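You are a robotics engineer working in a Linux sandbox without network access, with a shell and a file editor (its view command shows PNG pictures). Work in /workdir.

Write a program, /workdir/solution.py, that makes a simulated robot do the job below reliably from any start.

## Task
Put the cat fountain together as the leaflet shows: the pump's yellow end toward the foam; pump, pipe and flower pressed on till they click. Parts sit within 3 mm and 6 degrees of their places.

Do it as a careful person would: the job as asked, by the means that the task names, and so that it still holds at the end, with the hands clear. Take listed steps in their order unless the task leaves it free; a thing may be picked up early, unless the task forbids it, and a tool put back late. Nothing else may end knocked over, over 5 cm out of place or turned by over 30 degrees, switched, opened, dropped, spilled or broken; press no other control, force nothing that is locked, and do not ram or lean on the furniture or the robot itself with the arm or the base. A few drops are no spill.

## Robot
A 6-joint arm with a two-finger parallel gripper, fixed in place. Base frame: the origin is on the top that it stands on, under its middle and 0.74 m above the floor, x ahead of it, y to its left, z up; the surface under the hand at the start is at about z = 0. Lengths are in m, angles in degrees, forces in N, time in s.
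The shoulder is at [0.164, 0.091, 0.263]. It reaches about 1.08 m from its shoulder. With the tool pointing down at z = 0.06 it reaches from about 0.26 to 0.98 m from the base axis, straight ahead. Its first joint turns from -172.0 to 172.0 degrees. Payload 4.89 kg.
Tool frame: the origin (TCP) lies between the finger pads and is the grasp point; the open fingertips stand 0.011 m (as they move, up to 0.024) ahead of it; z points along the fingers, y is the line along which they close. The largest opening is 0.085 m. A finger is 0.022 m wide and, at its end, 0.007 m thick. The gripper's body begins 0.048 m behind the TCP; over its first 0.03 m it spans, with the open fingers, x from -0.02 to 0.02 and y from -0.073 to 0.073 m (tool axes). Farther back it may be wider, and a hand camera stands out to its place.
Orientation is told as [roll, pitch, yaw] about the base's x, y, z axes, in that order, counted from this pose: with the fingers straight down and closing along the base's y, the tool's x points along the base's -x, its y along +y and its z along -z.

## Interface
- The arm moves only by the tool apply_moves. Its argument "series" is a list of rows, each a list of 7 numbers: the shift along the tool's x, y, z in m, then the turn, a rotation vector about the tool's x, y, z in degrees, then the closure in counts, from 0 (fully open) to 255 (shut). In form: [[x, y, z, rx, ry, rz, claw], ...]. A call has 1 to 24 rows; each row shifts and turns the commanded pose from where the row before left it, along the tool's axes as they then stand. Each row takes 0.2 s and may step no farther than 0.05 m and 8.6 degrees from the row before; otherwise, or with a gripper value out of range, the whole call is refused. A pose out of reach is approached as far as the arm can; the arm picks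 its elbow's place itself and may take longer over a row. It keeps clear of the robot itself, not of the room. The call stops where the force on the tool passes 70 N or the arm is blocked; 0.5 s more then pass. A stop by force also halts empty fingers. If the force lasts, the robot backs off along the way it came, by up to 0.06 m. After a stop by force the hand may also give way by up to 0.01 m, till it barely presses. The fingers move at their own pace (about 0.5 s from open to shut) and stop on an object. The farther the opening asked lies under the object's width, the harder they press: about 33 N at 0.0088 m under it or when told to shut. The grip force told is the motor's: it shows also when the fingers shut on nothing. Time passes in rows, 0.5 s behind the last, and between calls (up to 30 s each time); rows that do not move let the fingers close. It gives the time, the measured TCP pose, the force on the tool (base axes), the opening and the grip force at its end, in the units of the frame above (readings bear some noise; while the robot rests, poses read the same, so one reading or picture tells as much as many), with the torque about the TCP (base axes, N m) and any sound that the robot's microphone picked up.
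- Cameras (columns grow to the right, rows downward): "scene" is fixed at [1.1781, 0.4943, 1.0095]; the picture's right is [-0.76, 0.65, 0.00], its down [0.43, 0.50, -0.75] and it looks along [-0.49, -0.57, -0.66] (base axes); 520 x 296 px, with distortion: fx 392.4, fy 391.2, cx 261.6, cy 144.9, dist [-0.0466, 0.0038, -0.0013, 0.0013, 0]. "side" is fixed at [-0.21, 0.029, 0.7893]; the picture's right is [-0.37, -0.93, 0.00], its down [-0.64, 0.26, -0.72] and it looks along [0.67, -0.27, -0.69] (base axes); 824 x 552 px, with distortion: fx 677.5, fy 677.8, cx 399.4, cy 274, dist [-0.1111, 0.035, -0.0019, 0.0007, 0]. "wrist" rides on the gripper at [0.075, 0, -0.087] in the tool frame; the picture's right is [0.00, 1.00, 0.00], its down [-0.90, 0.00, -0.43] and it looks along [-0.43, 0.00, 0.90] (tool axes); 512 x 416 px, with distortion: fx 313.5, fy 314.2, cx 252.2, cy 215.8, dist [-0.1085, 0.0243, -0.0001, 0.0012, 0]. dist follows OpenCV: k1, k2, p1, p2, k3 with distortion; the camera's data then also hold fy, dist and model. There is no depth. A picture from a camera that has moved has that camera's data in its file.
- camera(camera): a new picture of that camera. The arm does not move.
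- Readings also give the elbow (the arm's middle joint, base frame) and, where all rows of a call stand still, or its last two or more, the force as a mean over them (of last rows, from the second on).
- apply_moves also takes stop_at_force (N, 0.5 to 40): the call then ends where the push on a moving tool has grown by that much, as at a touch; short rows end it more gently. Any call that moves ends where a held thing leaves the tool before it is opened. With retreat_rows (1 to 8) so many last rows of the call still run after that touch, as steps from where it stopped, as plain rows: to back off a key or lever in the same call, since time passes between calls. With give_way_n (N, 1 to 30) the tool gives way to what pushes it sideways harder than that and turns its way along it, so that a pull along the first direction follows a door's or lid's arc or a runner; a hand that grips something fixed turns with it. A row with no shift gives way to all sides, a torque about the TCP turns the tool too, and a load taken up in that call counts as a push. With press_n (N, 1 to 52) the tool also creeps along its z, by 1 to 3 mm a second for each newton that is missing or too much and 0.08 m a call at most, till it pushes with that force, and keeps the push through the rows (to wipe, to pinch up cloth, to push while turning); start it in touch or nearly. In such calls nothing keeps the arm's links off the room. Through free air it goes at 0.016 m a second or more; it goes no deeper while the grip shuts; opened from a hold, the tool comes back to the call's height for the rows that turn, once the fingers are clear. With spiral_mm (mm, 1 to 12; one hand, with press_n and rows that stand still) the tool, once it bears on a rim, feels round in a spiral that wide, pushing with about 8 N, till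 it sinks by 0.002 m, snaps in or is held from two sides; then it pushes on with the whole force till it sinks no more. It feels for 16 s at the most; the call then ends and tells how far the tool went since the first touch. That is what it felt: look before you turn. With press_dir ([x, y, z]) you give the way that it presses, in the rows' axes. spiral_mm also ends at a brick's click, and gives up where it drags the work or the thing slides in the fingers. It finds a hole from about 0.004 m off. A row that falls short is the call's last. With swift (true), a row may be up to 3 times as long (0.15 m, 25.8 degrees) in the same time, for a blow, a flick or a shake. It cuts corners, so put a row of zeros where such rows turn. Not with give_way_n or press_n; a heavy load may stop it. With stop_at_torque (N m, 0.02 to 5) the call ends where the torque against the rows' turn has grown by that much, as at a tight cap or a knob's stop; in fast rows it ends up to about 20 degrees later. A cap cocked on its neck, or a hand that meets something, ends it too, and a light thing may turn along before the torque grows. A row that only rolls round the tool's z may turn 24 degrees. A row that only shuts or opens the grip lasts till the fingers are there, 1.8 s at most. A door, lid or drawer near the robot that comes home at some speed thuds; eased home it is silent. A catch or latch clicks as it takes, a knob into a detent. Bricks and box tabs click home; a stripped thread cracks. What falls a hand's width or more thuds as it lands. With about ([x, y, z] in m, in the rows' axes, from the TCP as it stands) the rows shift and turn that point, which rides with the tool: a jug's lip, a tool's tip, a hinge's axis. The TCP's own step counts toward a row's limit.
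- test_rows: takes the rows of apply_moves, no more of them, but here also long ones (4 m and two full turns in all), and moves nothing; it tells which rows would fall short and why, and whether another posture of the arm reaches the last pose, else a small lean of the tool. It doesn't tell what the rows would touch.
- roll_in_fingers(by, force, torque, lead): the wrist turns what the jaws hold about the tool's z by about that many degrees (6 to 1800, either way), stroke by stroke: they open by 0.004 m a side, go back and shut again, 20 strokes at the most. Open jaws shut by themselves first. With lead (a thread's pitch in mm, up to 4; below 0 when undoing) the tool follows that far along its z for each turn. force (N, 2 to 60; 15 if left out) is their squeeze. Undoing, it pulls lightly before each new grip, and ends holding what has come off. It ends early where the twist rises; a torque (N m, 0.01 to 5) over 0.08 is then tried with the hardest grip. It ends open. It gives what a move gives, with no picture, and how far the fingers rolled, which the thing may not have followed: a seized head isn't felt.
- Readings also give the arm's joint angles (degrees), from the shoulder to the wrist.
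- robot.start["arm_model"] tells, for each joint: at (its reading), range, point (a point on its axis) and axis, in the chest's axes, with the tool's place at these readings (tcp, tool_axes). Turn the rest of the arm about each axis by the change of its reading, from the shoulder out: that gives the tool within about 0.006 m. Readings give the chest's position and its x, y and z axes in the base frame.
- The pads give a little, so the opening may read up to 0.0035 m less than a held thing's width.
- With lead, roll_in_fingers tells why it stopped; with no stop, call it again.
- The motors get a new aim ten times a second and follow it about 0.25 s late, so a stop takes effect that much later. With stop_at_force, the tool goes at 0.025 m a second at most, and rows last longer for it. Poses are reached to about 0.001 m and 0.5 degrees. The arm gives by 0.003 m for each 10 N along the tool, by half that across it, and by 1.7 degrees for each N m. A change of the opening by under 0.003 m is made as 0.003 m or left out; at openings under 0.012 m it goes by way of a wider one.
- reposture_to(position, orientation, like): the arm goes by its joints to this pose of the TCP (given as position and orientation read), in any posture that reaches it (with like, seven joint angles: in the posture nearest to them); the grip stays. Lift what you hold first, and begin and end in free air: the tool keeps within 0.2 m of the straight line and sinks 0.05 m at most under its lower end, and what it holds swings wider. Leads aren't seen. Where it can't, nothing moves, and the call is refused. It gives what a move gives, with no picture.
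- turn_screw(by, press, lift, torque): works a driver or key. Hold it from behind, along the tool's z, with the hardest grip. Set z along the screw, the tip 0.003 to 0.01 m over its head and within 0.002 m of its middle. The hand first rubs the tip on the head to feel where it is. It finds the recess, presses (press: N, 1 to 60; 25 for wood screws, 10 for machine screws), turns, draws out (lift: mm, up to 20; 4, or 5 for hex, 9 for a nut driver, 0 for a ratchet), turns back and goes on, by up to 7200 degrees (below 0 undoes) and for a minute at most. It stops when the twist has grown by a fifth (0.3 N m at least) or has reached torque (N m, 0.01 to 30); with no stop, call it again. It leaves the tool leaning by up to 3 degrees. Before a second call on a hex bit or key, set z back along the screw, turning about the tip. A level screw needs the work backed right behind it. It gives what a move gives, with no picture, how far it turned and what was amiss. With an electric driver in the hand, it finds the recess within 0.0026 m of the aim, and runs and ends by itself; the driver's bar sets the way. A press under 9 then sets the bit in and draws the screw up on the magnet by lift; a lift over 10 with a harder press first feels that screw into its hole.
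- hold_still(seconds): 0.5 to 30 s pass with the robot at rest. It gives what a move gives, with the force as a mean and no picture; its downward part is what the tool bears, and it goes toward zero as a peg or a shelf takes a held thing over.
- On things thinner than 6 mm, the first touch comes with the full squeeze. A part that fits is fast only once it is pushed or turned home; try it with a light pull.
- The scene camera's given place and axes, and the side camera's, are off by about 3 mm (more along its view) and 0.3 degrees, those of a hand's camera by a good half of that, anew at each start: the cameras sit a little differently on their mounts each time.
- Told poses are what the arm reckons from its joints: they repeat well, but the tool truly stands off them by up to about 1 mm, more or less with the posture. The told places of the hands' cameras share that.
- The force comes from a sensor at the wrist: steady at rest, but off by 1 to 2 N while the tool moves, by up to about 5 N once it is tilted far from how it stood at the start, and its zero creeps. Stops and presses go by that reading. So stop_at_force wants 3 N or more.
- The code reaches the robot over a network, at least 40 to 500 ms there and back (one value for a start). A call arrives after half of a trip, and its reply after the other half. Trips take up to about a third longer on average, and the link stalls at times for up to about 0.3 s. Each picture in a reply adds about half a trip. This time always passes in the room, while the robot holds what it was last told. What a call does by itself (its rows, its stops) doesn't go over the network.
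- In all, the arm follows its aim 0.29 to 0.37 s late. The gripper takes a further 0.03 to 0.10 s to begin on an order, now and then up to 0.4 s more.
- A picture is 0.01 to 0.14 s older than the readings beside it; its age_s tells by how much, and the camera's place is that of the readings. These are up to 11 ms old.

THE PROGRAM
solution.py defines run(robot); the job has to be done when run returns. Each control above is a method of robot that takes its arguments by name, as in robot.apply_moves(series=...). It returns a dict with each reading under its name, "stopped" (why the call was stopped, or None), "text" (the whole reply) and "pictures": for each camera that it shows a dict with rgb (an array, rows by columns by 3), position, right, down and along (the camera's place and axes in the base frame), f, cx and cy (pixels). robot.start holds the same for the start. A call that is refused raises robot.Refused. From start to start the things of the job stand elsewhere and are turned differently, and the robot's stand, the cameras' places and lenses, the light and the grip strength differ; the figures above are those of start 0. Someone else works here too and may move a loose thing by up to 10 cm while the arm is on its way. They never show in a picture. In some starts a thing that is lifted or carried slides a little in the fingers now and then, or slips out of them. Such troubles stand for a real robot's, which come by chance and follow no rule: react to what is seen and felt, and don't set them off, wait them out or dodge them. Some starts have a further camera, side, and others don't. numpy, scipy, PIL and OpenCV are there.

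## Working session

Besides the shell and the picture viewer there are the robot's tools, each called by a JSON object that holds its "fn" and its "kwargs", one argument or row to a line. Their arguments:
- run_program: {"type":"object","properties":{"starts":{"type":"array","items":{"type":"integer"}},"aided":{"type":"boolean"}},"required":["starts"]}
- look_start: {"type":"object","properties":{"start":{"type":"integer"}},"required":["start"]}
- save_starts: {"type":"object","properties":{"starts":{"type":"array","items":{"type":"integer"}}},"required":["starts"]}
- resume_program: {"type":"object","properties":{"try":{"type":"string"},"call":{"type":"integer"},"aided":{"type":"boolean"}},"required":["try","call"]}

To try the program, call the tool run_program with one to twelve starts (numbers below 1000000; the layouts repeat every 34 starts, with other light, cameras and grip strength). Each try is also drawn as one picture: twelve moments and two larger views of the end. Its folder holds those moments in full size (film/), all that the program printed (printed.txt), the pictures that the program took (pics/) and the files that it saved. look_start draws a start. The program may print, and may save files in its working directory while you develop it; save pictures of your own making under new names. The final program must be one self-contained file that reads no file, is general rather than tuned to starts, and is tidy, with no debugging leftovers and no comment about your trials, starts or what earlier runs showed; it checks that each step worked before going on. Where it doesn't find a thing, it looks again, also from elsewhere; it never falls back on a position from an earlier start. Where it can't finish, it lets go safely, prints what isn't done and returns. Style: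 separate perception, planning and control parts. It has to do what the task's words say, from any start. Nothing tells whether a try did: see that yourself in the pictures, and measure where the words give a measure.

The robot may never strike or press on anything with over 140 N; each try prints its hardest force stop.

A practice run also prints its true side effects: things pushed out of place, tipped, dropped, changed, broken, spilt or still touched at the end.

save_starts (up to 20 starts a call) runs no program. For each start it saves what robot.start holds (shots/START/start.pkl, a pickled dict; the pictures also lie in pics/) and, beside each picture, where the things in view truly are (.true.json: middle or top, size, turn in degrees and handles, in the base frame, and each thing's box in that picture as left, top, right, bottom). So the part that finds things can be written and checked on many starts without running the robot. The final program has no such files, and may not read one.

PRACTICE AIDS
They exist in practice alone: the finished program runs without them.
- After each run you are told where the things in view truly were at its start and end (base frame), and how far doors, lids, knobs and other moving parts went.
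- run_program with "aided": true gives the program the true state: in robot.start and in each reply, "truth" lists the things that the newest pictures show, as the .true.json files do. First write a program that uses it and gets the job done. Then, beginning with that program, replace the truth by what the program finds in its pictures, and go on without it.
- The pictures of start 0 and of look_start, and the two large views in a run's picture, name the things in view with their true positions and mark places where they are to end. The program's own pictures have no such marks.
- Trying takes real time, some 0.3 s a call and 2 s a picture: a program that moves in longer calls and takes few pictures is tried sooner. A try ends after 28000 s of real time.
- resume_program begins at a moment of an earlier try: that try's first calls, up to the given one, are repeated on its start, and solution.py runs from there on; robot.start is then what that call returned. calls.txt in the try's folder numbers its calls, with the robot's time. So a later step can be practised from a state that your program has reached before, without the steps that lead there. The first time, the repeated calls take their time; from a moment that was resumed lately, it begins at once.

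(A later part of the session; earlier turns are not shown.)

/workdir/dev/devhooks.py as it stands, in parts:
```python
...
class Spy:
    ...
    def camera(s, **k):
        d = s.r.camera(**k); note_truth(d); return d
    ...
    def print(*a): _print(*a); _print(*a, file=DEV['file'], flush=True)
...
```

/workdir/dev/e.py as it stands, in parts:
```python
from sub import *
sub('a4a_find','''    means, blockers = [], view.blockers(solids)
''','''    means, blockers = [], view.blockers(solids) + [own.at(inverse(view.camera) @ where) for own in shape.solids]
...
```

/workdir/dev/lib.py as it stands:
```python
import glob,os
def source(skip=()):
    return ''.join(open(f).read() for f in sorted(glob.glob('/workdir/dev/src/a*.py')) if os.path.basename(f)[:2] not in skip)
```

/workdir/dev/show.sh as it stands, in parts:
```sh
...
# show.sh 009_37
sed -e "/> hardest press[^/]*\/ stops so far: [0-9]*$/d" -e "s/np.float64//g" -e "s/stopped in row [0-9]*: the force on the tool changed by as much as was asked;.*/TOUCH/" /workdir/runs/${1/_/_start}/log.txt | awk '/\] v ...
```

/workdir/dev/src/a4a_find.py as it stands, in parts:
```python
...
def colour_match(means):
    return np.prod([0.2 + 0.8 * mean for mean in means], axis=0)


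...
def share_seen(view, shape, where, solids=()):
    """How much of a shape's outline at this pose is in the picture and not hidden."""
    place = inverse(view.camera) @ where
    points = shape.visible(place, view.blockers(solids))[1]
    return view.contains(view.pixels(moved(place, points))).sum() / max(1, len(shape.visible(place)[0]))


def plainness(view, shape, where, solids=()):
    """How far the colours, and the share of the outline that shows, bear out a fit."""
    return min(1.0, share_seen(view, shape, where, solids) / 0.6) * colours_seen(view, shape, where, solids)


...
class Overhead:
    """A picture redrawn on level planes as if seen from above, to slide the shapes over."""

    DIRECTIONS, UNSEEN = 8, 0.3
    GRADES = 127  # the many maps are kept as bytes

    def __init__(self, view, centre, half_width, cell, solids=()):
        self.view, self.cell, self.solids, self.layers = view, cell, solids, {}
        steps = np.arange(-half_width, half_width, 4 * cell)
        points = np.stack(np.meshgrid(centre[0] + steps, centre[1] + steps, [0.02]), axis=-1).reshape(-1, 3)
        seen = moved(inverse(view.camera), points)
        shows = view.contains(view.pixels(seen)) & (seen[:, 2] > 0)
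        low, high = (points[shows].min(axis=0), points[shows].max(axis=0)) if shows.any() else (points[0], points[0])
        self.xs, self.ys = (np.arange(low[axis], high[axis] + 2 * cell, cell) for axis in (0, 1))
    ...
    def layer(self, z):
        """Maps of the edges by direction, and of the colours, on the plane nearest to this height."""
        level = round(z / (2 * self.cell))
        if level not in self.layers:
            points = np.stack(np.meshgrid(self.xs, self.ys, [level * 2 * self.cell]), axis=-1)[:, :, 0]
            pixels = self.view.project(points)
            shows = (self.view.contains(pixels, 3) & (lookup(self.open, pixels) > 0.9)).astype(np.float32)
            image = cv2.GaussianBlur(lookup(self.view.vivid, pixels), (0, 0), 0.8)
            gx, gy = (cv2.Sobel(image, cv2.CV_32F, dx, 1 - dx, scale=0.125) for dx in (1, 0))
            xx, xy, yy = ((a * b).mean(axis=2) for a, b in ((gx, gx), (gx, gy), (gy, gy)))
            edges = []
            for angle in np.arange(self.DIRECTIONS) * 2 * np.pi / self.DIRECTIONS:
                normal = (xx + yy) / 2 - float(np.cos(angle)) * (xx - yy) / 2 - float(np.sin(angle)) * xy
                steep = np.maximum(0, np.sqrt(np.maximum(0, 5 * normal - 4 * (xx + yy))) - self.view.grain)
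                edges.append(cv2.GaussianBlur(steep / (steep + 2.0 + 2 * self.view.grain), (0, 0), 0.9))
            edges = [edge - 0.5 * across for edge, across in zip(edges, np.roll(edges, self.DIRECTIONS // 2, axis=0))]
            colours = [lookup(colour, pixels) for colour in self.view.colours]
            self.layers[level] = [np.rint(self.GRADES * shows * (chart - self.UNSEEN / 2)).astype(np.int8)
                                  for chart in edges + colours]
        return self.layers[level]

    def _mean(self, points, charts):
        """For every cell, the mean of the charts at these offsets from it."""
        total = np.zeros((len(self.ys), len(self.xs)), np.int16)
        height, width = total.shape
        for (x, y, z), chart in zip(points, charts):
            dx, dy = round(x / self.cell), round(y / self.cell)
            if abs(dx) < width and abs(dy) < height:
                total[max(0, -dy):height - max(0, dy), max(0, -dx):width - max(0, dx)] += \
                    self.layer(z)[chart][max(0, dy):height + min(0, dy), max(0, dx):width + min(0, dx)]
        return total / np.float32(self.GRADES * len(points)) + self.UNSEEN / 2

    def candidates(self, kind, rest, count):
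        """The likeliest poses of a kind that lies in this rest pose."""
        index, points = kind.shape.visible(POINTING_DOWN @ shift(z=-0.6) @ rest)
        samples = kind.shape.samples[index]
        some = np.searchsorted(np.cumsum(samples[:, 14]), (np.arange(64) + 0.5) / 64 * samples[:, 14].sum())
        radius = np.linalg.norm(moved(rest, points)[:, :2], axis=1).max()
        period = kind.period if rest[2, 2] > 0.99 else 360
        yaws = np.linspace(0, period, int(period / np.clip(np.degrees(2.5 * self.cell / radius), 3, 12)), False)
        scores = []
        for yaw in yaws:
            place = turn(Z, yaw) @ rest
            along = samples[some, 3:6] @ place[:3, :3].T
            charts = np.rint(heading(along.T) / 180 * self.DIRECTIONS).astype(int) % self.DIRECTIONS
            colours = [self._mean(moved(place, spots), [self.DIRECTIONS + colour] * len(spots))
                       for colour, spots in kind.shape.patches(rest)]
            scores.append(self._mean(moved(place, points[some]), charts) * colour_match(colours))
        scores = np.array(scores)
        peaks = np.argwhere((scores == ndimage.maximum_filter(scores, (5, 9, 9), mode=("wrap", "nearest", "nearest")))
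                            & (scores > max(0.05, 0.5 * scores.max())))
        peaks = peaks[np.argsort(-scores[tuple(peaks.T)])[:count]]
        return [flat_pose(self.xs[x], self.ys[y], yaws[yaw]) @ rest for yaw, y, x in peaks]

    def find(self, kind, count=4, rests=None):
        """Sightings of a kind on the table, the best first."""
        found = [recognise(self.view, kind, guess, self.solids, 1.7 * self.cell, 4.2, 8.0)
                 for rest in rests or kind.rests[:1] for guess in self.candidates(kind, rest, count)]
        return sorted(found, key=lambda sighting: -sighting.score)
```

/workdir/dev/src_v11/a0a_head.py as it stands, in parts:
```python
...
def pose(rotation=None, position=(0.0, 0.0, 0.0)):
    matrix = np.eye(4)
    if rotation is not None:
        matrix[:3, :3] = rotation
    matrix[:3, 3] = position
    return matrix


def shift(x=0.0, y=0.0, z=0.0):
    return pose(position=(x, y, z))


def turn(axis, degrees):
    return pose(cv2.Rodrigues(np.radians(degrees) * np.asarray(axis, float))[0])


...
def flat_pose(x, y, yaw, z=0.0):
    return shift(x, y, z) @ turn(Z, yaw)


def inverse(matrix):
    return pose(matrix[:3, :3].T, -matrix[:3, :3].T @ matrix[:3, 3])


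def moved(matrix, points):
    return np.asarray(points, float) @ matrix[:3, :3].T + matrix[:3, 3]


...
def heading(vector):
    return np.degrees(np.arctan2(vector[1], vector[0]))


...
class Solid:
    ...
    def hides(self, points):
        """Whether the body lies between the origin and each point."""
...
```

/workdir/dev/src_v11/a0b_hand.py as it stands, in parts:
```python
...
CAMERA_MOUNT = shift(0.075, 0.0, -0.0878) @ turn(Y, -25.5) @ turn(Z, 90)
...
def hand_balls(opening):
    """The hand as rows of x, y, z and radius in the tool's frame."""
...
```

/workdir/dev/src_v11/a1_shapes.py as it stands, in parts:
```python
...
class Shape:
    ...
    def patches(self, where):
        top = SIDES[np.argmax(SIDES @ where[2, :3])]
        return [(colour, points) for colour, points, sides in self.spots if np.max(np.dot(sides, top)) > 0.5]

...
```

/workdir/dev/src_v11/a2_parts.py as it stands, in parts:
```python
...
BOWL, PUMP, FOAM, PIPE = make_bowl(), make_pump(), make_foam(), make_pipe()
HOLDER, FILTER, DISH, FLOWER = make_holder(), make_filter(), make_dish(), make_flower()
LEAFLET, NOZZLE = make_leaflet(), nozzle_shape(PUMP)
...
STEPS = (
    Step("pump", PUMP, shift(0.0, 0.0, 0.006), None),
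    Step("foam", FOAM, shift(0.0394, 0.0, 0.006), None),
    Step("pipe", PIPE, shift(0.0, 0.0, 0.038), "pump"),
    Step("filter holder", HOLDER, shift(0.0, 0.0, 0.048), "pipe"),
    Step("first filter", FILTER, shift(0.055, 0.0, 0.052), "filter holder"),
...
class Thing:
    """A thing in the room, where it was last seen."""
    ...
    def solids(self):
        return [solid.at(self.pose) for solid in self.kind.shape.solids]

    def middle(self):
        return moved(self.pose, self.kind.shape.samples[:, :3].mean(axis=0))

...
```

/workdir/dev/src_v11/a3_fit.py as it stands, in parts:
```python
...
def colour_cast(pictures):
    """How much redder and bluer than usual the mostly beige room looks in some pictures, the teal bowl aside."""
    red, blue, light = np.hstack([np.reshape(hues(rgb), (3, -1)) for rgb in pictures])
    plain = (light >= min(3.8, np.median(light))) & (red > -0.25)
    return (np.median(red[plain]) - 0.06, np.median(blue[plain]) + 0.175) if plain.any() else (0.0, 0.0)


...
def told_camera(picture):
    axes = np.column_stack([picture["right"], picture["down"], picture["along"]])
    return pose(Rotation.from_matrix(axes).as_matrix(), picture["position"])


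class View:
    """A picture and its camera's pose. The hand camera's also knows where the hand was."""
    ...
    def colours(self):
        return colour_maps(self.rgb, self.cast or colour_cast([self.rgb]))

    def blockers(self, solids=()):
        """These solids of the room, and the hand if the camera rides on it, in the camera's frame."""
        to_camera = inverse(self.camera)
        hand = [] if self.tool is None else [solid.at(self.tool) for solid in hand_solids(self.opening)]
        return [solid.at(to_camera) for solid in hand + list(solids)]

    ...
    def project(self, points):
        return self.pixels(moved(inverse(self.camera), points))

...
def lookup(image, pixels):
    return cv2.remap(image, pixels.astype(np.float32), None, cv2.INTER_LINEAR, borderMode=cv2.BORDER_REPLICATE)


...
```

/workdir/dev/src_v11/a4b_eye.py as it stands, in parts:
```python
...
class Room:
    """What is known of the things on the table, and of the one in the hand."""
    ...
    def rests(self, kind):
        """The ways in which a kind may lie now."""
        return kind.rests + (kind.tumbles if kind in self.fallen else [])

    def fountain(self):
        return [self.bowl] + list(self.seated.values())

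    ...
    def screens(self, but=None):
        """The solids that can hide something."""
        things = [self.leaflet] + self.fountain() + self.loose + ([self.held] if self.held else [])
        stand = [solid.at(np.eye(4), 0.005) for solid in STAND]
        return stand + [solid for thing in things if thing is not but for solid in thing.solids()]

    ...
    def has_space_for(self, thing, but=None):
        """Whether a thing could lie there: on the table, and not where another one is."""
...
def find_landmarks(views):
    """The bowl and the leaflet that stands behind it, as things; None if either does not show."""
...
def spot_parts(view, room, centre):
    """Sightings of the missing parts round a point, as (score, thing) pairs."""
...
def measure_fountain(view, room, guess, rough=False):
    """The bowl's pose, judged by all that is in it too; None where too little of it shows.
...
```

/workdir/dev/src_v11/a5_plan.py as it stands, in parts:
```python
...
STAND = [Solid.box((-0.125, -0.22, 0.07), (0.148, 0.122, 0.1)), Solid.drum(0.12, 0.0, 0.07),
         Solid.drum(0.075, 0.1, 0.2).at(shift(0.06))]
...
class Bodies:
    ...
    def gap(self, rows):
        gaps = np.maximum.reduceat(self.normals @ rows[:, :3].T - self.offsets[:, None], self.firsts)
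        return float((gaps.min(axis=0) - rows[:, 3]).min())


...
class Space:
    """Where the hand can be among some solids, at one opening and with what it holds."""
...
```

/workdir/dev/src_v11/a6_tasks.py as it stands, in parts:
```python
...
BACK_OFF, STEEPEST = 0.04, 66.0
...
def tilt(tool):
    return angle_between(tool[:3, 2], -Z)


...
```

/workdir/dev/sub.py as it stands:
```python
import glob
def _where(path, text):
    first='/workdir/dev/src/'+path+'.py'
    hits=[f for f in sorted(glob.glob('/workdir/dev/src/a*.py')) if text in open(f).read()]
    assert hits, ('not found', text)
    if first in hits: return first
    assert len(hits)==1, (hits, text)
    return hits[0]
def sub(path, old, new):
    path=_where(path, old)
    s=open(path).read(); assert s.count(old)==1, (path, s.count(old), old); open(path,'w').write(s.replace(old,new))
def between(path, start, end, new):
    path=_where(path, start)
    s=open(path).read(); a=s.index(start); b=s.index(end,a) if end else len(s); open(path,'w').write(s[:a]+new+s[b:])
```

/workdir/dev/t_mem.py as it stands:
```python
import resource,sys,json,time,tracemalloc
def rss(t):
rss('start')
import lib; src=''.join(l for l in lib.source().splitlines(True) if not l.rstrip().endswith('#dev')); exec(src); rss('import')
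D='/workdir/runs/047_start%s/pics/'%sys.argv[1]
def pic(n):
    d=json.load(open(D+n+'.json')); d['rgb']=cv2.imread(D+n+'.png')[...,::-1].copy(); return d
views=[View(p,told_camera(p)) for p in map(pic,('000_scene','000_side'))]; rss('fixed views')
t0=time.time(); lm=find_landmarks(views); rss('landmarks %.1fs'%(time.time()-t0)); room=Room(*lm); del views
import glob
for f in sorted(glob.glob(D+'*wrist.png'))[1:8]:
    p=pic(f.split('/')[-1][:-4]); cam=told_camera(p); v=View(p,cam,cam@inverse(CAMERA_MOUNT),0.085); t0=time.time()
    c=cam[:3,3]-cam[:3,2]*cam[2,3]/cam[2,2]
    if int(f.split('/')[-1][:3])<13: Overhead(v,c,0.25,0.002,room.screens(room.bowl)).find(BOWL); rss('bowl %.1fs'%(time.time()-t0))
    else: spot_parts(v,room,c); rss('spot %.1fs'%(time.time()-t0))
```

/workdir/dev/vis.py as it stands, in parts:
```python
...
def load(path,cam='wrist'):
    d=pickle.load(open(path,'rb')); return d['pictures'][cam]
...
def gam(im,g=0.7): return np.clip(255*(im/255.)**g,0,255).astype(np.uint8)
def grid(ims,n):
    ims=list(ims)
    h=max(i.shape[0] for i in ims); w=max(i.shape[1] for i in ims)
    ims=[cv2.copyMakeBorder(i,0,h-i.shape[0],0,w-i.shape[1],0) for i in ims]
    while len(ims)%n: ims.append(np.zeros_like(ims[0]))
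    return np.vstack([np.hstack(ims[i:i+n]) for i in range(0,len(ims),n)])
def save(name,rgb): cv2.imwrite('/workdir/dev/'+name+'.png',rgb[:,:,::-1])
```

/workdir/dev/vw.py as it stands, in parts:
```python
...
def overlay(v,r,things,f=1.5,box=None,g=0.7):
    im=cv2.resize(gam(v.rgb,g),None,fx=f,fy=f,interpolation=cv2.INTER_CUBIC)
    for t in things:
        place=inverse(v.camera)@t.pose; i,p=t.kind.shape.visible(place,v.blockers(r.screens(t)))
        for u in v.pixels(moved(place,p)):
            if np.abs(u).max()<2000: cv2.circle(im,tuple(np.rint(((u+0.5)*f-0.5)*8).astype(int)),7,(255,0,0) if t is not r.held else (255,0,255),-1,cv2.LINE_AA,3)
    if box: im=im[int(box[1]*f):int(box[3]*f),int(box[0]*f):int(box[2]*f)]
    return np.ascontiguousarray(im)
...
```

View /workdir/runs/047_start136/film.png

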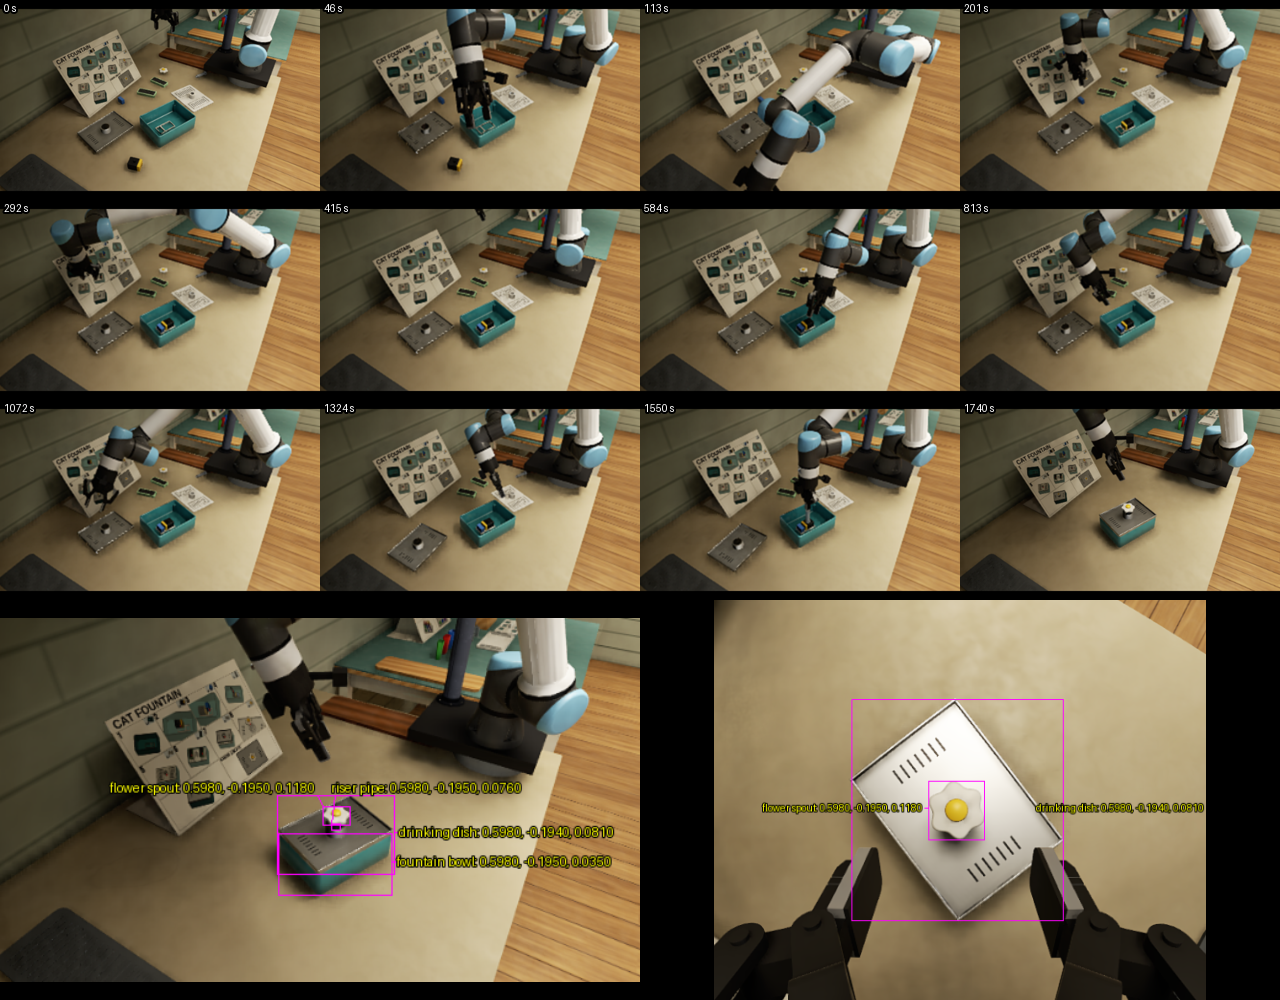

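```bash
cd /workdir/dev; cat > fin.py <<'EOF'
import sys,json; A=sys.argv; sys.argv=['x']
from vw import *
def pic(run,n,cam='wrist'):
    D=f'/workdir/runs/{run.replace("_","_start")}/pics/{n:03d}_{cam}'
    d=json.load(open(D+'.json')); d['rgb']=cv2.imread(D+'.png')[...,::-1].copy(); return d
def nums(run): return [int(f.split('/')[-1].split('_')[0]) for f in sorted(glob.glob(f'/workdir/runs/{run.replace("_","_start")}/pics/*_wrist.png'))]
def fview(run,n,cast=None,opening=0.085):
    p=pic(run,n); cam=told_camera(p); return View(p,cam,cam@inverse(CAMERA_MOUNT),opening,cast)
def fcast(run): return colour_cast([fview(run,n).rgb for n in nums(run)[1:5]])
def zoom(v,point,label,half=45,f=3):
    u=v.project(np.array(point,float)); im=cv2.getRectSubPix(gam(v.rgb,0.7),(2*half,2*half),tuple(map(float,u)))
    im=cv2.resize(im,None,fx=f,fy=f,interpolation=cv2.INTER_CUBIC); cv2.putText(im,label,(3,14),0,.5,(255,0,0),2); return im
EOF
cat > t_136.py <<'EOF'
from fin import *
run='047_136'; cast=fcast(run); print('cast',cast)
P=np.array((0.126,-0.236,0.011)); ims=[]
room=Room(Thing(BOWL,flat_pose(0.598,-0.195,-23)),Thing(LEAFLET,flat_pose(0.529,-0.632,180)))
for n in nums(run):
    d=pic(run,n); cam=told_camera(d); q=moved(inverse(cam),P)
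    if q[2]<0.05 or abs(q[0]/q[2])>0.8 or abs(q[1]/q[2])>0.65: continue
    v=fview(run,n,cast)
    hid=any(s.hides(q[None])[0] for s in v.blockers(STAND))
    f=Overhead(v,P,0.08,0.002,room.screens()).find(PIPE,4,PIPE.rests[:1])
    f=[x for x in f if np.linalg.norm(Thing(PIPE,x.pose).middle()-P)<0.02]
    sc=f[0].score if f else 0
    print(n,'H' if hid else '',round(q[2],2),round(float(sc),2),end=' | ')
    if len(ims)<24 and not hid: ims.append(zoom(v,P,f'{n} {sc:.2f}'))
save('a',grid(ims,6))
EOF
python3 t_136.py
```

```text
cast (np.float32(-0.0012503229), np.float32(-0.08343573))
17  0.44 0.18 | 29 H 0.44 0.0 | 47  0.22 0.15 | 131 H 0.3 0.0 | 144  0.3 0.26 | 162  0.37 0.0 | 164  0.2 0.19 | 186  0.44 0.2 | 190  0.59 0.32 | 193  0.59 0.31 | 208  0.2 0.25 | 287  0.4 0.32 | 308  0.3 0.26 | 327  0.47 0.35 | 351 H 0.39 0.0 | 353  0.2 0.06 | 371  0.58 0.31 | 373 H 0.44 0.0 | 378 H 0.63 0.0 | 382 H 0.44 0.0 | 387  0.2 0.24 | 394  0.2 0.18 | 439  0.47 0.34 | 503  0.3 0.14 | 541  0.34 0.22 | 567  0.34 0.2 | 571  0.2 0.13 | 573  0.21 0.25 | 579  0.23 0.24 | 581  0.17 0.29 | 586  0.16 0.13 | 
```

View /workdir/dev/a.png

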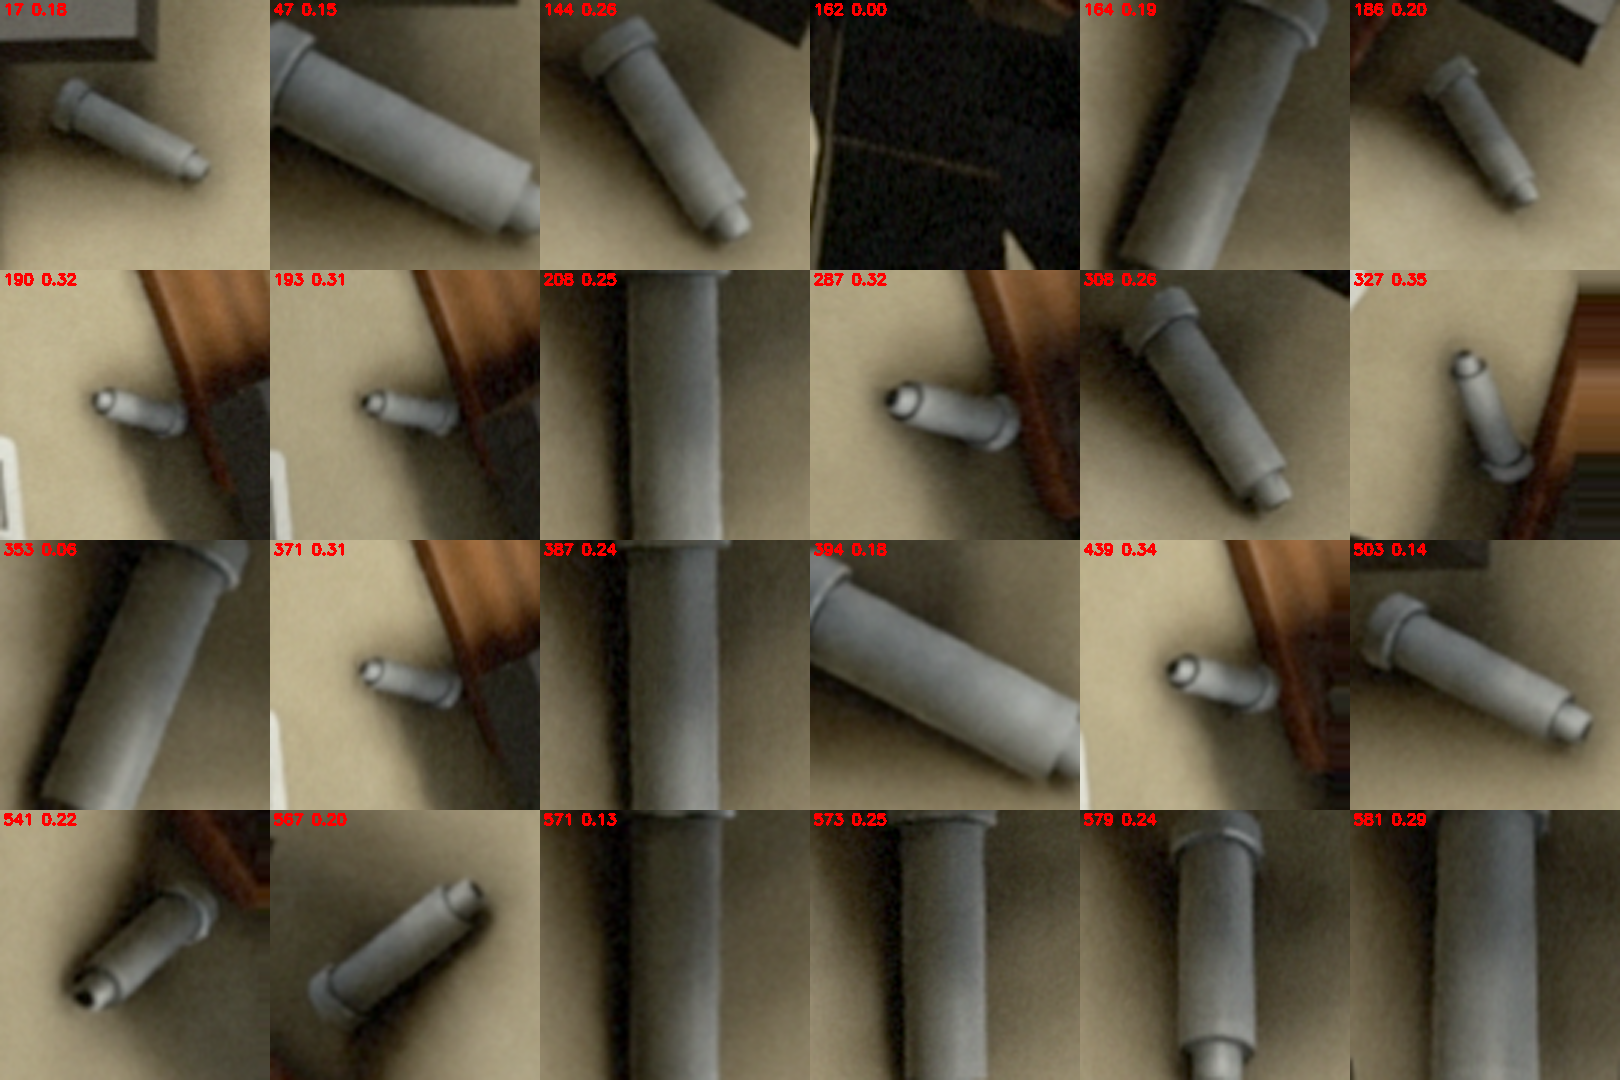

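```bash
cd /workdir/dev; cat > t_136b.py <<'EOF'
from fin import *
run='047_136'; cast=fcast(run)
P=np.array((0.126,-0.236,0.011)); ims=[]
room=Room(Thing(BOWL,flat_pose(0.598,-0.195,-23)),Thing(LEAFLET,flat_pose(0.529,-0.632,180)))
def parts(v,where):
    w=where@turn(Z,heading(-(inverse(where)@v.camera)[:2,3])); out=[]
    for c,sp in PIPE.shape.patches(w): out.append(float(lookup(v.colours[c],v.project(moved(w,sp))[None]).mean()))
    return np.round(out,2)
for n in (17,47,144,164,186,208,308,353,387,503,541,567,571,573,579,581):
    v=fview(run,n,cast)
    f=[x for x in Overhead(v,P,0.08,0.002,room.screens()).find(PIPE,4,PIPE.rests[:1]) if np.linalg.norm(Thing(PIPE,x.pose).middle()-P)<0.02][0]
    pl=plainness(v,PIPE.shape,f.pose,room.screens())
    print(n,'score %.2f edges %.2f plain %.2f share %.2f'%(f.score,f.score/pl,pl,share_seen(v,PIPE.shape,f.pose,room.screens())),parts(v,f.pose),'grain %.1f'%v.grain, 'cam',(np.round(np.linalg.norm(v.camera[:3,3]-P),2)))
# false sightings in the first search
room.loose=[]
for n in (14,17,20,23,26,29,32,36,40,43,51):
    v=fview(run,n,cast); c=v.camera[:3,3]-v.camera[:3,2]*v.camera[2,3]/v.camera[2,2]
    o=Overhead(v,c,0.45,0.002,room.screens())
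    for f in o.find(PIPE,4,PIPE.rests)[:2]:
        t=Thing(PIPE,f.pose)
        if f.score>0.15:
            pl=plainness(v,PIPE.shape,f.pose,room.screens())
            print('  ',n,t.middle().round(2),'up' if f.pose[2,2]>.9 else 'ly','%.2f edges %.2f'%(f.score,f.score/pl),parts(v,f.pose),room.has_space_for(t)); ims.append(zoom(v,t.middle(),f'{n} {f.score:.2f}'))
save('a',grid(ims[:18],6))
EOF
python3 t_136b.py
```

```text
17 score 0.18 edges 0.26 plain 0.70 share 1.00 [0.89 0.7  1.  ] grain 1.4 cam 0.46
47 score 0.15 edges 0.23 plain 0.66 share 0.78 [0.79 0.54 0.99] grain 1.2 cam 0.22
144 score 0.26 edges 0.43 plain 0.61 share 1.00 [0.93 0.56 1.  ] grain 1.4 cam 0.31
164 score 0.19 edges 0.38 plain 0.51 share 1.00 [0.52 0.78 1.  ] grain 1.4 cam 0.2
186 score 0.20 edges 0.37 plain 0.53 share 1.00 [0.84 0.55 0.93] grain 1.5 cam 0.49
208 score 0.25 edges 0.47 plain 0.53 share 1.00 [0.71 0.61 1.  ] grain 1.3 cam 0.2
308 score 0.26 edges 0.41 plain 0.62 share 1.00 [0.91 0.58 1.  ] grain 1.4 cam 0.33
353 score 0.06 edges 0.24 plain 0.26 share 1.00 [0.35 0.42 1.  ] grain 1.5 cam 0.2
387 score 0.24 edges 0.46 plain 0.51 share 1.00 [0.69 0.6  1.  ] grain 1.3 cam 0.2
503 score 0.14 edges 0.26 plain 0.53 share 1.00 [0.85 0.51 1.  ] grain 1.3 cam 0.33
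541 score 0.22 edges 0.44 plain 0.49 share 1.00 [0.73 0.42 1.  ] grain 1.2 cam 0.42
567 score 0.20 edges 0.41 plain 0.49 share 1.00 [0.73 0.55 0.98] grain 1.3 cam 0.36
571 score 0.13 edges 0.38 plain 0.34 share 1.00 [0.38 0.59 1.  ] grain 1.5 cam 0.2
573 score 0.25 edges 0.49 plain 0.51 share 1.00 [0.68 0.6  1.  ] grain 1.2 cam 0.22
579 score 0.24 edges 0.51 plain 0.47 share 1.00 [0.84 0.47 0.93] grain 1.3 cam 0.24
581 score 0.29 edges 0.47 plain 0.62 share 1.00 [0.9 0.6 1. ] grain 1.4 cam 0.17
   14 [ 0.42 -0.17  0.01] ly 0.32 edges 0.34 [0.99 0.94 0.99] True
   14 [ 0.41 -0.19  0.01] ly 0.29 edges 0.31 [0.95 0.99 0.86] True
   17 [ 0.15 -0.25  0.03] up 0.21 edges 0.26 [1.   0.8  0.76] True
   17 [ 0.26 -0.25  0.01] ly 0.17 edges 0.41 [0.8  1.   0.37] True
   20 [1.18 0.1  0.03] up 0.32 edges 0.39 [1.   1.   0.77] False
   20 [1.43 0.1  0.03] up 0.26 edges 0.26 [0.98 1.   1.  ] False
   26 [ 0.41 -0.13  0.01] ly 0.26 edges 0.34 [0.76 0.96 0.73] True
   26 [ 0.32 -0.11  0.01] ly 0.24 edges 0.36 [0.95 1.   0.6 ] True
   29 [ 0.33 -0.29  0.01] ly 0.25 edges 0.41 [0.92 0.58 0.85] True
   29 [ 0.35 -0.29  0.01] ly 0.21 edges 0.44 [0.91 0.46 0.9 ] True
   32 [ 0.82 -0.49  0.01] ly 0.18 edges 0.36 [0.77 0.51 1.  ] True
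   36 [ 0.56 -0.49  0.03] up 0.15 edges 0.23 [0.93 0.73 0.86] True
   40 [1.57 0.16 0.01] ly 0.31 edges 0.40 [0.84 1.   0.84] False
   40 [1.37 0.2  0.03] up 0.28 edges 0.34 [0.8  1.   0.73] False
   43 [1.65 0.04 0.03] up 0.20 edges 0.22 [0.91 1.   1.  ] False
   43 [1.63 0.04 0.03] up 0.19 edges 0.21 [0.86 1.   1.  ] False
   51 [1.18 0.14 0.01] ly 0.30 edges 0.38 [0.73 1.   1.  ] True
   51 [1.46 0.15 0.01] ly 0.30 edges 0.36 [0.92 0.76 0.97] False
```

View /workdir/dev/a.png

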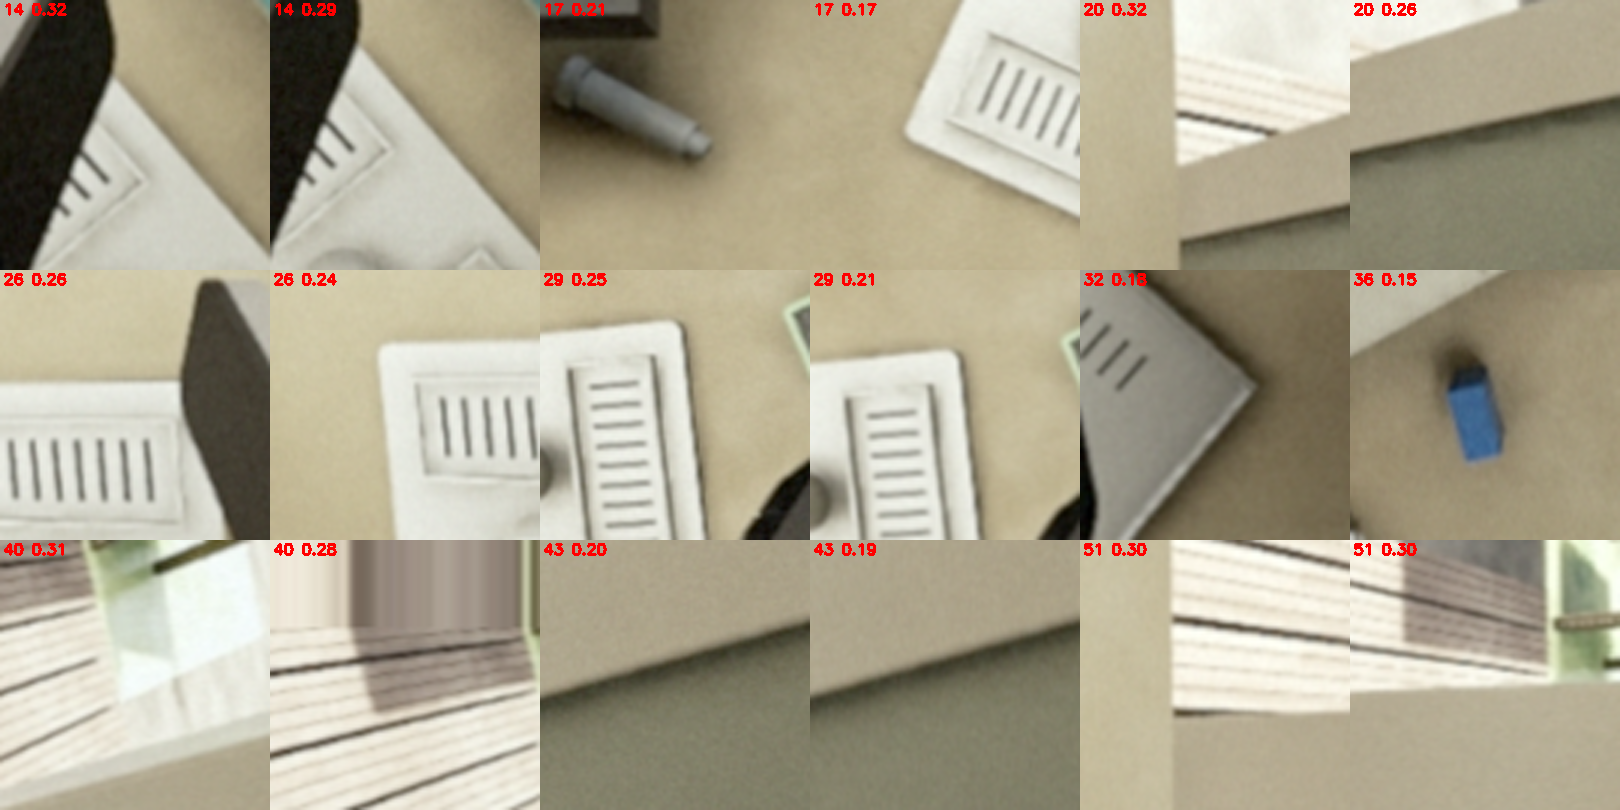

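```bash
cd /workdir/dev; python3 - <<'EOF'
from sub import *
sub('a4a_find','''    GRADES = 127  # the many maps are kept as bytes
''','''    MAP_SCALE, SCORE_SCALE = 127, 30000  # the many maps and scores are kept as small integers
''')
sub('a4a_find','self.GRADES * shows','self.MAP_SCALE * shows')
sub('a4a_find','self.GRADES * len','self.MAP_SCALE * len')
sub('a4a_find','''        scores = []
        for yaw in yaws:
''','''        scores = np.empty((len(yaws), len(self.ys), len(self.xs)), np.int16)
        for yaw, score in zip(yaws, scores):
''')
sub('a4a_find','''            scores.append(self._mean(moved(place, points[some]), charts) * colour_match(colours))
        scores = np.array(scores)
        peaks = np.argwhere((scores == ndimage.maximum_filter(scores, (5, 9, 9), mode=("wrap", "nearest", "nearest")))
                            & (scores > max(0.05, 0.5 * scores.max())))
''','''            score[:] = self.SCORE_SCALE * self._mean(moved(place, points[some]), charts) * colour_match(colours)
        tops = ndimage.maximum_filter(scores, (5, 9, 9), mode=("wrap", "nearest", "nearest"))
        peaks = np.argwhere(scores >= np.maximum(tops, max(self.SCORE_SCALE // 20, scores.max() // 2), out=tops))
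''')
EOF
python3 t_mem.py 143; cat t_spot.py; ls -d ../runs/03[3-9]* | wc -l; cat lib.py
```

```text
start                        now 13 MB  anon 5  peak 13 MB
import                       now 96 MB  anon 49  peak 96 MB
fixed views                  now 132 MB  anon 82  peak 141 MB
landmarks 3.6s               now 219 MB  anon 165  peak 284 MB
bowl 0.6s                    now 179 MB  anon 126  peak 284 MB
bowl 0.7s                    now 179 MB  anon 126  peak 284 MB
bowl 0.7s                    now 179 MB  anon 126  peak 284 MB
bowl 0.4s                    now 179 MB  anon 126  peak 284 MB
spot 2.7s                    now 206 MB  anon 152  peak 284 MB
spot 3.2s                    now 185 MB  anon 132  peak 284 MB
spot 3.7s                    now 180 MB  anon 126  peak 284 MB
import sys,glob,json; A=sys.argv; sys.argv=['x']
exec(open('/workdir/dev/vw.py').read().split("if __name__")[0])
KS=[K[k] for k in A.pop(1).split(",")]
for pat in A[1:]:
  for path in sorted(glob.glob('/workdir/runs/'+pat.replace('_','_start')+'*')):
    run=path.split('/')[-1].replace('_start','_'); lv=[]; leaf=None; out=[]
    truth={}
    for n in range(1,16): truth.update({k:v for k,v in loadv(run,n)[2]['truth'].items() if k not in truth})
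    for n in range(1,16):
        v,r,d=loadv(run,n)
        if 'search' not in d['label']:
            if n>4: break
            continue
        r.loose=[]
        if leaf is not None: r.leaflet.pose=leaf
        _l=log; log=lambda *a:None
        if share_seen(v, LEAFLET.shape, r.leaflet.pose)>.1: lv.append(v); leaf=r.leaflet.pose=measure_leaflet(lv,r)
        c=v.camera; point=c[:3,3]+c[:3,2]*(0.03-c[2,3])/c[2,2]
        DEV['truth']={**truth,**d['truth']}
        r.missing=lambda:KS
        S=spot_parts(v,r,point); log=_l; good={}; bad={}
        for s,t in S:
            o=off_truth(t.kind,t.pose); e=np.hypot(*map(float,o.split(',')[:2])) if o else 999
            D=good if e<8 and abs(float(o.split(',')[2]))<20 else bad
            if D is bad and not r.has_space_for(t): continue
            key=t.kind.name+('~' if D is bad and e<50 else '')
            D[key]=max(D.get(key,0),round(float(s),2))
        out.append('%d T%s F%s'%(n,good,{k:s for k,s in bad.items() if s>.6*K[k.rstrip('~')].plain}))
    print(run,' | '.join(o for o in out if '{} F{}' not in o).replace("'",""),flush=True)
36
import glob,os
def source(skip=()):
    return ''.join(open(f).read() for f in sorted(glob.glob('/workdir/dev/src/a*.py')) if os.path.basename(f)[:2] not in skip)
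```

```bash
cd /workdir/dev; cat > t_eq.py <<'EOF'
import sys,glob,json,pickle
d=sys.argv[1]; src=''.join(l for f in sorted(glob.glob(d+'/a*.py')) for l in open(f) if not l.rstrip().endswith('#dev')); exec(src)
def pic(D):
    p=json.load(open(D+'.json')); p['rgb']=cv2.imread(D+'.png')[...,::-1].copy(); return p
out={}
for s in (133,134,135,137,138,139,140,142,144):
    D=f'/workdir/runs/047_start{s}/pics/'
    lm=find_landmarks([View(p,told_camera(p)) for p in (pic(f[:-5]) for f in sorted(glob.glob(D+'000_s*.json')))])
    out[s,'lm']=[(t.pose,1) for t in lm]; room=Room(*lm)
    for f in sorted(glob.glob(D+'*wrist.json'))[5:7]:
        p=pic(f[:-5]); cam=told_camera(p); v=View(p,cam,cam@inverse(CAMERA_MOUNT),0.085)
        S=spot_parts(v,room,cam[:3,3]-cam[:3,2]*cam[2,3]/cam[2,2])
        for k in (PUMP,FOAM,PIPE,HOLDER,FILTER,DISH,FLOWER):
            b=max([(sc,t) for sc,t in S if t.kind is k],key=lambda a:a[0],default=None)
            if b: out[s,f[-14:-11],k.name]=[(b[1].pose,b[0]/k.plain)]
pickle.dump(out,open('eq_'+d+'.pkl','wb'))
EOF
(OMP_NUM_THREADS=1 python3 t_eq.py src & OMP_NUM_THREADS=1 python3 t_eq.py src_v11; wait); python3 - <<'EOF'
import pickle,numpy as np
a,b=(pickle.load(open(f'/workdir/dev/eq_{d}.pkl','rb')) for d in ('src','src_v11')); n=bad=0
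for k in b:
    for i,(p,s) in enumerate(b[k]):
        if s<0.8: continue
        n+=1; q,t=a[k][i] if k in a else (np.eye(4),0)
        if np.abs(p-q)[:3,3].max()>0.001 or abs(s-t)>0.05: bad+=1; print(k,round(s,2),round(t,2),np.round((p-q)[:3,3]*1e3,1))
print(n,'compared',bad,'differ')
EOF
cat > t_142.py <<'EOF'
from fin import *
run='047_142'; N=nums(run); print(N[:48])
ims=[]
for n in [n for n in N if 62<=n<=150][:24]:
    im=cv2.resize(gam(pic(run,n)['rgb'].astype(np.float32),0.7),None,fx=.52,fy=.52); cv2.putText(im,str(n),(4,16),0,.6,(255,255,0),2); ims.append(im)
save('a',grid(ims,6))
EOF
python3 t_142.py
```

```text
(133, '019', 'pipe') 1.33 1.46 [-7.9 -5.4  0. ]
95 compared 1 differ
[0, 3, 6, 9, 13, 16, 19, 22, 25, 27, 34, 39, 42, 46, 49, 52, 54, 60, 63, 67, 82, 84, 86, 94, 96, 103, 106, 113, 115, 122, 124, 130, 132, 135, 143, 145, 148, 153, 156, 159, 165, 179, 181, 183, 189, 191, 195, 202]
```

View /workdir/dev/a.png

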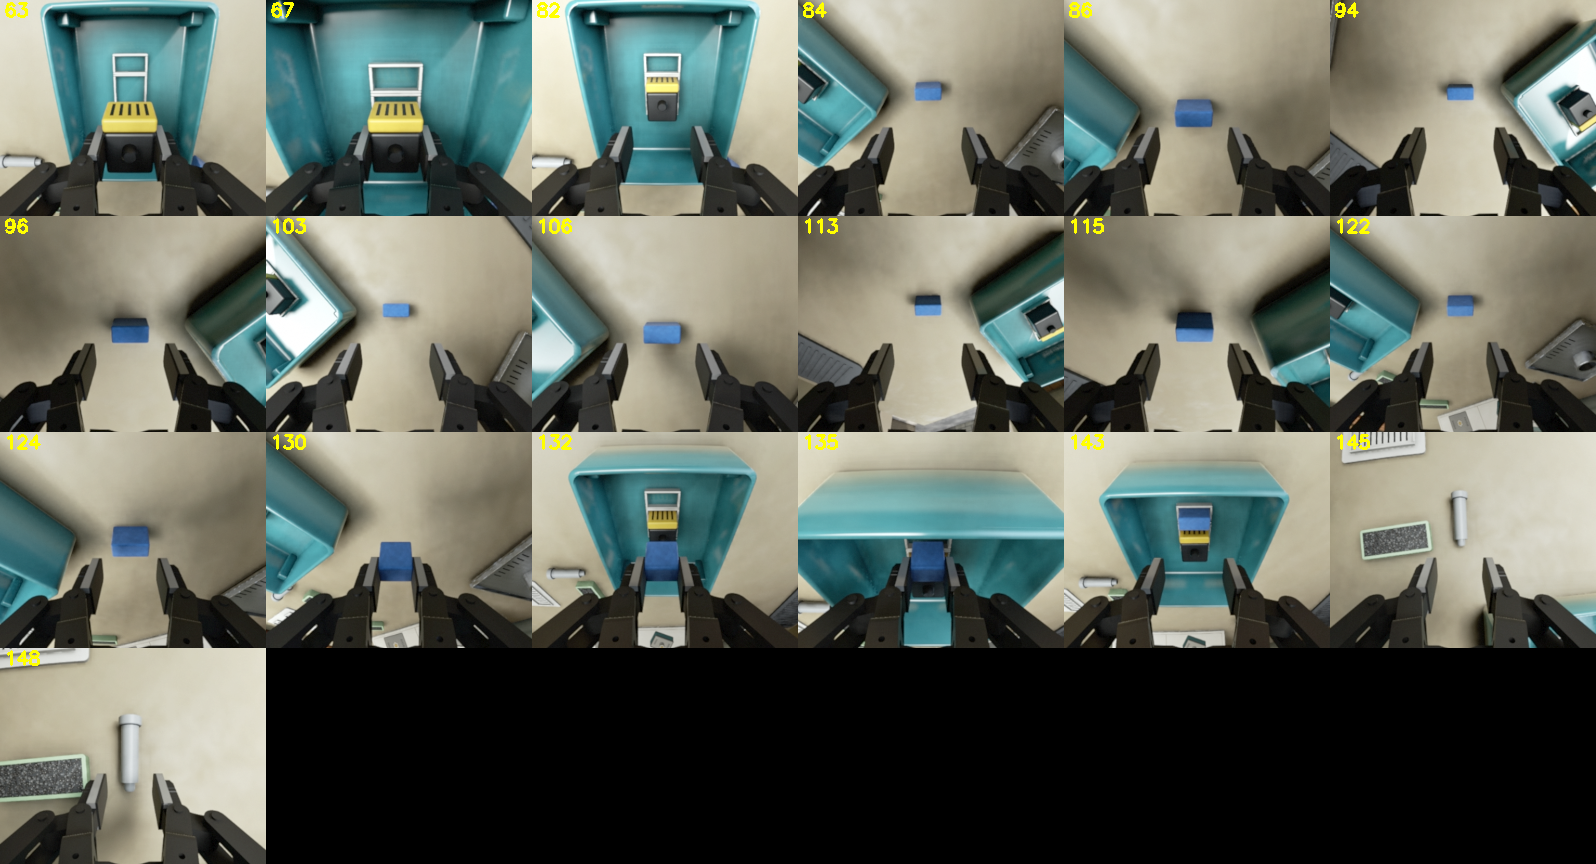

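```bash
cd /workdir/dev; cat > t_142b.py <<'EOF'
from fin import *
run='047_142'; cast=fcast(run)
room=Room(Thing(BOWL,flat_pose(0.681,-0.03,86)),Thing(LEAFLET,flat_pose(0.5,-0.63,180)))
room.seated['pump']=Thing(PUMP,room.bowl.pose@STEPS[0].seat)
ims=[]
for n in (63,82,86,96,106,115,124,132):
    v=fview(run,n,cast,0.05); f=measure_fountain(v,room,room.bowl.pose,True)
    pick=v.tool@shift(z=BACK_OFF)
    print(n,'bowl',f and (f.pose[:2,3].round(4).tolist(),round(heading(f.pose[:2,0]),1),round(float(f.score),2)),'pick',pick[:3,3].round(3).tolist(),'tilt',round(tilt(pick)),'gap mm',[round(Space(room.bowl.solids(),o).room.gap(np.c_[moved(pick,hand_balls(o)[:,:3]),hand_balls(o)[:,3]])*1e3,1) for o in (0.043,0.048,0.054)])
    if n in (86,96,106,115): ims.append(overlay(v,room,room.fountain(),1.5))
save('a',grid(ims,2))
EOF
python3 t_142b.py | grep -v fountain| sed 's/np.float64//g'; sed -n '62,112p' ../runs/047_start142/calls.txt | awk '{printf "%s:%s%s ",$1,$2,($4=="camera"?"C":"")}'
```

```text
63 bowl ([0.6796, -0.0277], (85.9), 0.57) pick [0.681, -0.03, 0.092] tilt 1 gap mm [33.0, 31.8, 29.1]
82 bowl ([0.6797, -0.0274], (85.8), 0.64) pick [0.681, -0.029, 0.083] tilt 3 gap mm [31.1, 28.8, 27.4]
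86 bowl None pick [0.791, -0.17, 0.037] tilt 5 gap mm [4.6, 3.3, 1.9]
96 bowl ([0.6807, -0.0321], (86.1), 0.43) pick [0.792, -0.171, 0.037] tilt 5 gap mm [4.9, 3.6, 2.3]
106 bowl ([0.6805, -0.0272], (85.8), 0.54) pick [0.789, -0.173, 0.038] tilt 15 gap mm [5.8, 4.5, 2.8]
115 bowl ([0.6807, -0.0311], (86.1), 0.39) pick [0.789, -0.173, 0.037] tilt 15 gap mm [6.2, 5.0, 3.3]
124 bowl None pick [0.793, -0.168, 0.037] tilt 20 gap mm [1.9, 1.3, 0.6]
132 bowl ([0.6798, -0.0279], (85.9), 0.5) pick [0.683, 0.002, 0.097] tilt 20 gap mm [33.1, 31.2, 29.3]
62:150.9C 63:154.4 64:154.7C 65:157.0 66:157.3C 67:159.1 68:161.5 69:163.0 70:169.4 71:171.2 72:171.5C 73:173.8 74:174.1C 75:175.9 76:178.3 77:179.8 78:186.2 79:187.9 80:188.2C 81:190.6 82:190.8C 83:192.7 84:195.3 85:196.9 86:203.2 87:204.8 88:205.0C 89:207.4 90:207.7C 91:209.4 92:211.8 93:213.4 94:219.9 95:221.9 96:222.1C 97:224.6 98:224.8C 99:226.6 100:229.0 101:231.0 102:233.4 103:233.6C 104:236.8 105:237.0C 106:238.7 107:240.7 108:241.0C 109:242.4 110:243.8 111:247.6 112:249.0 
```

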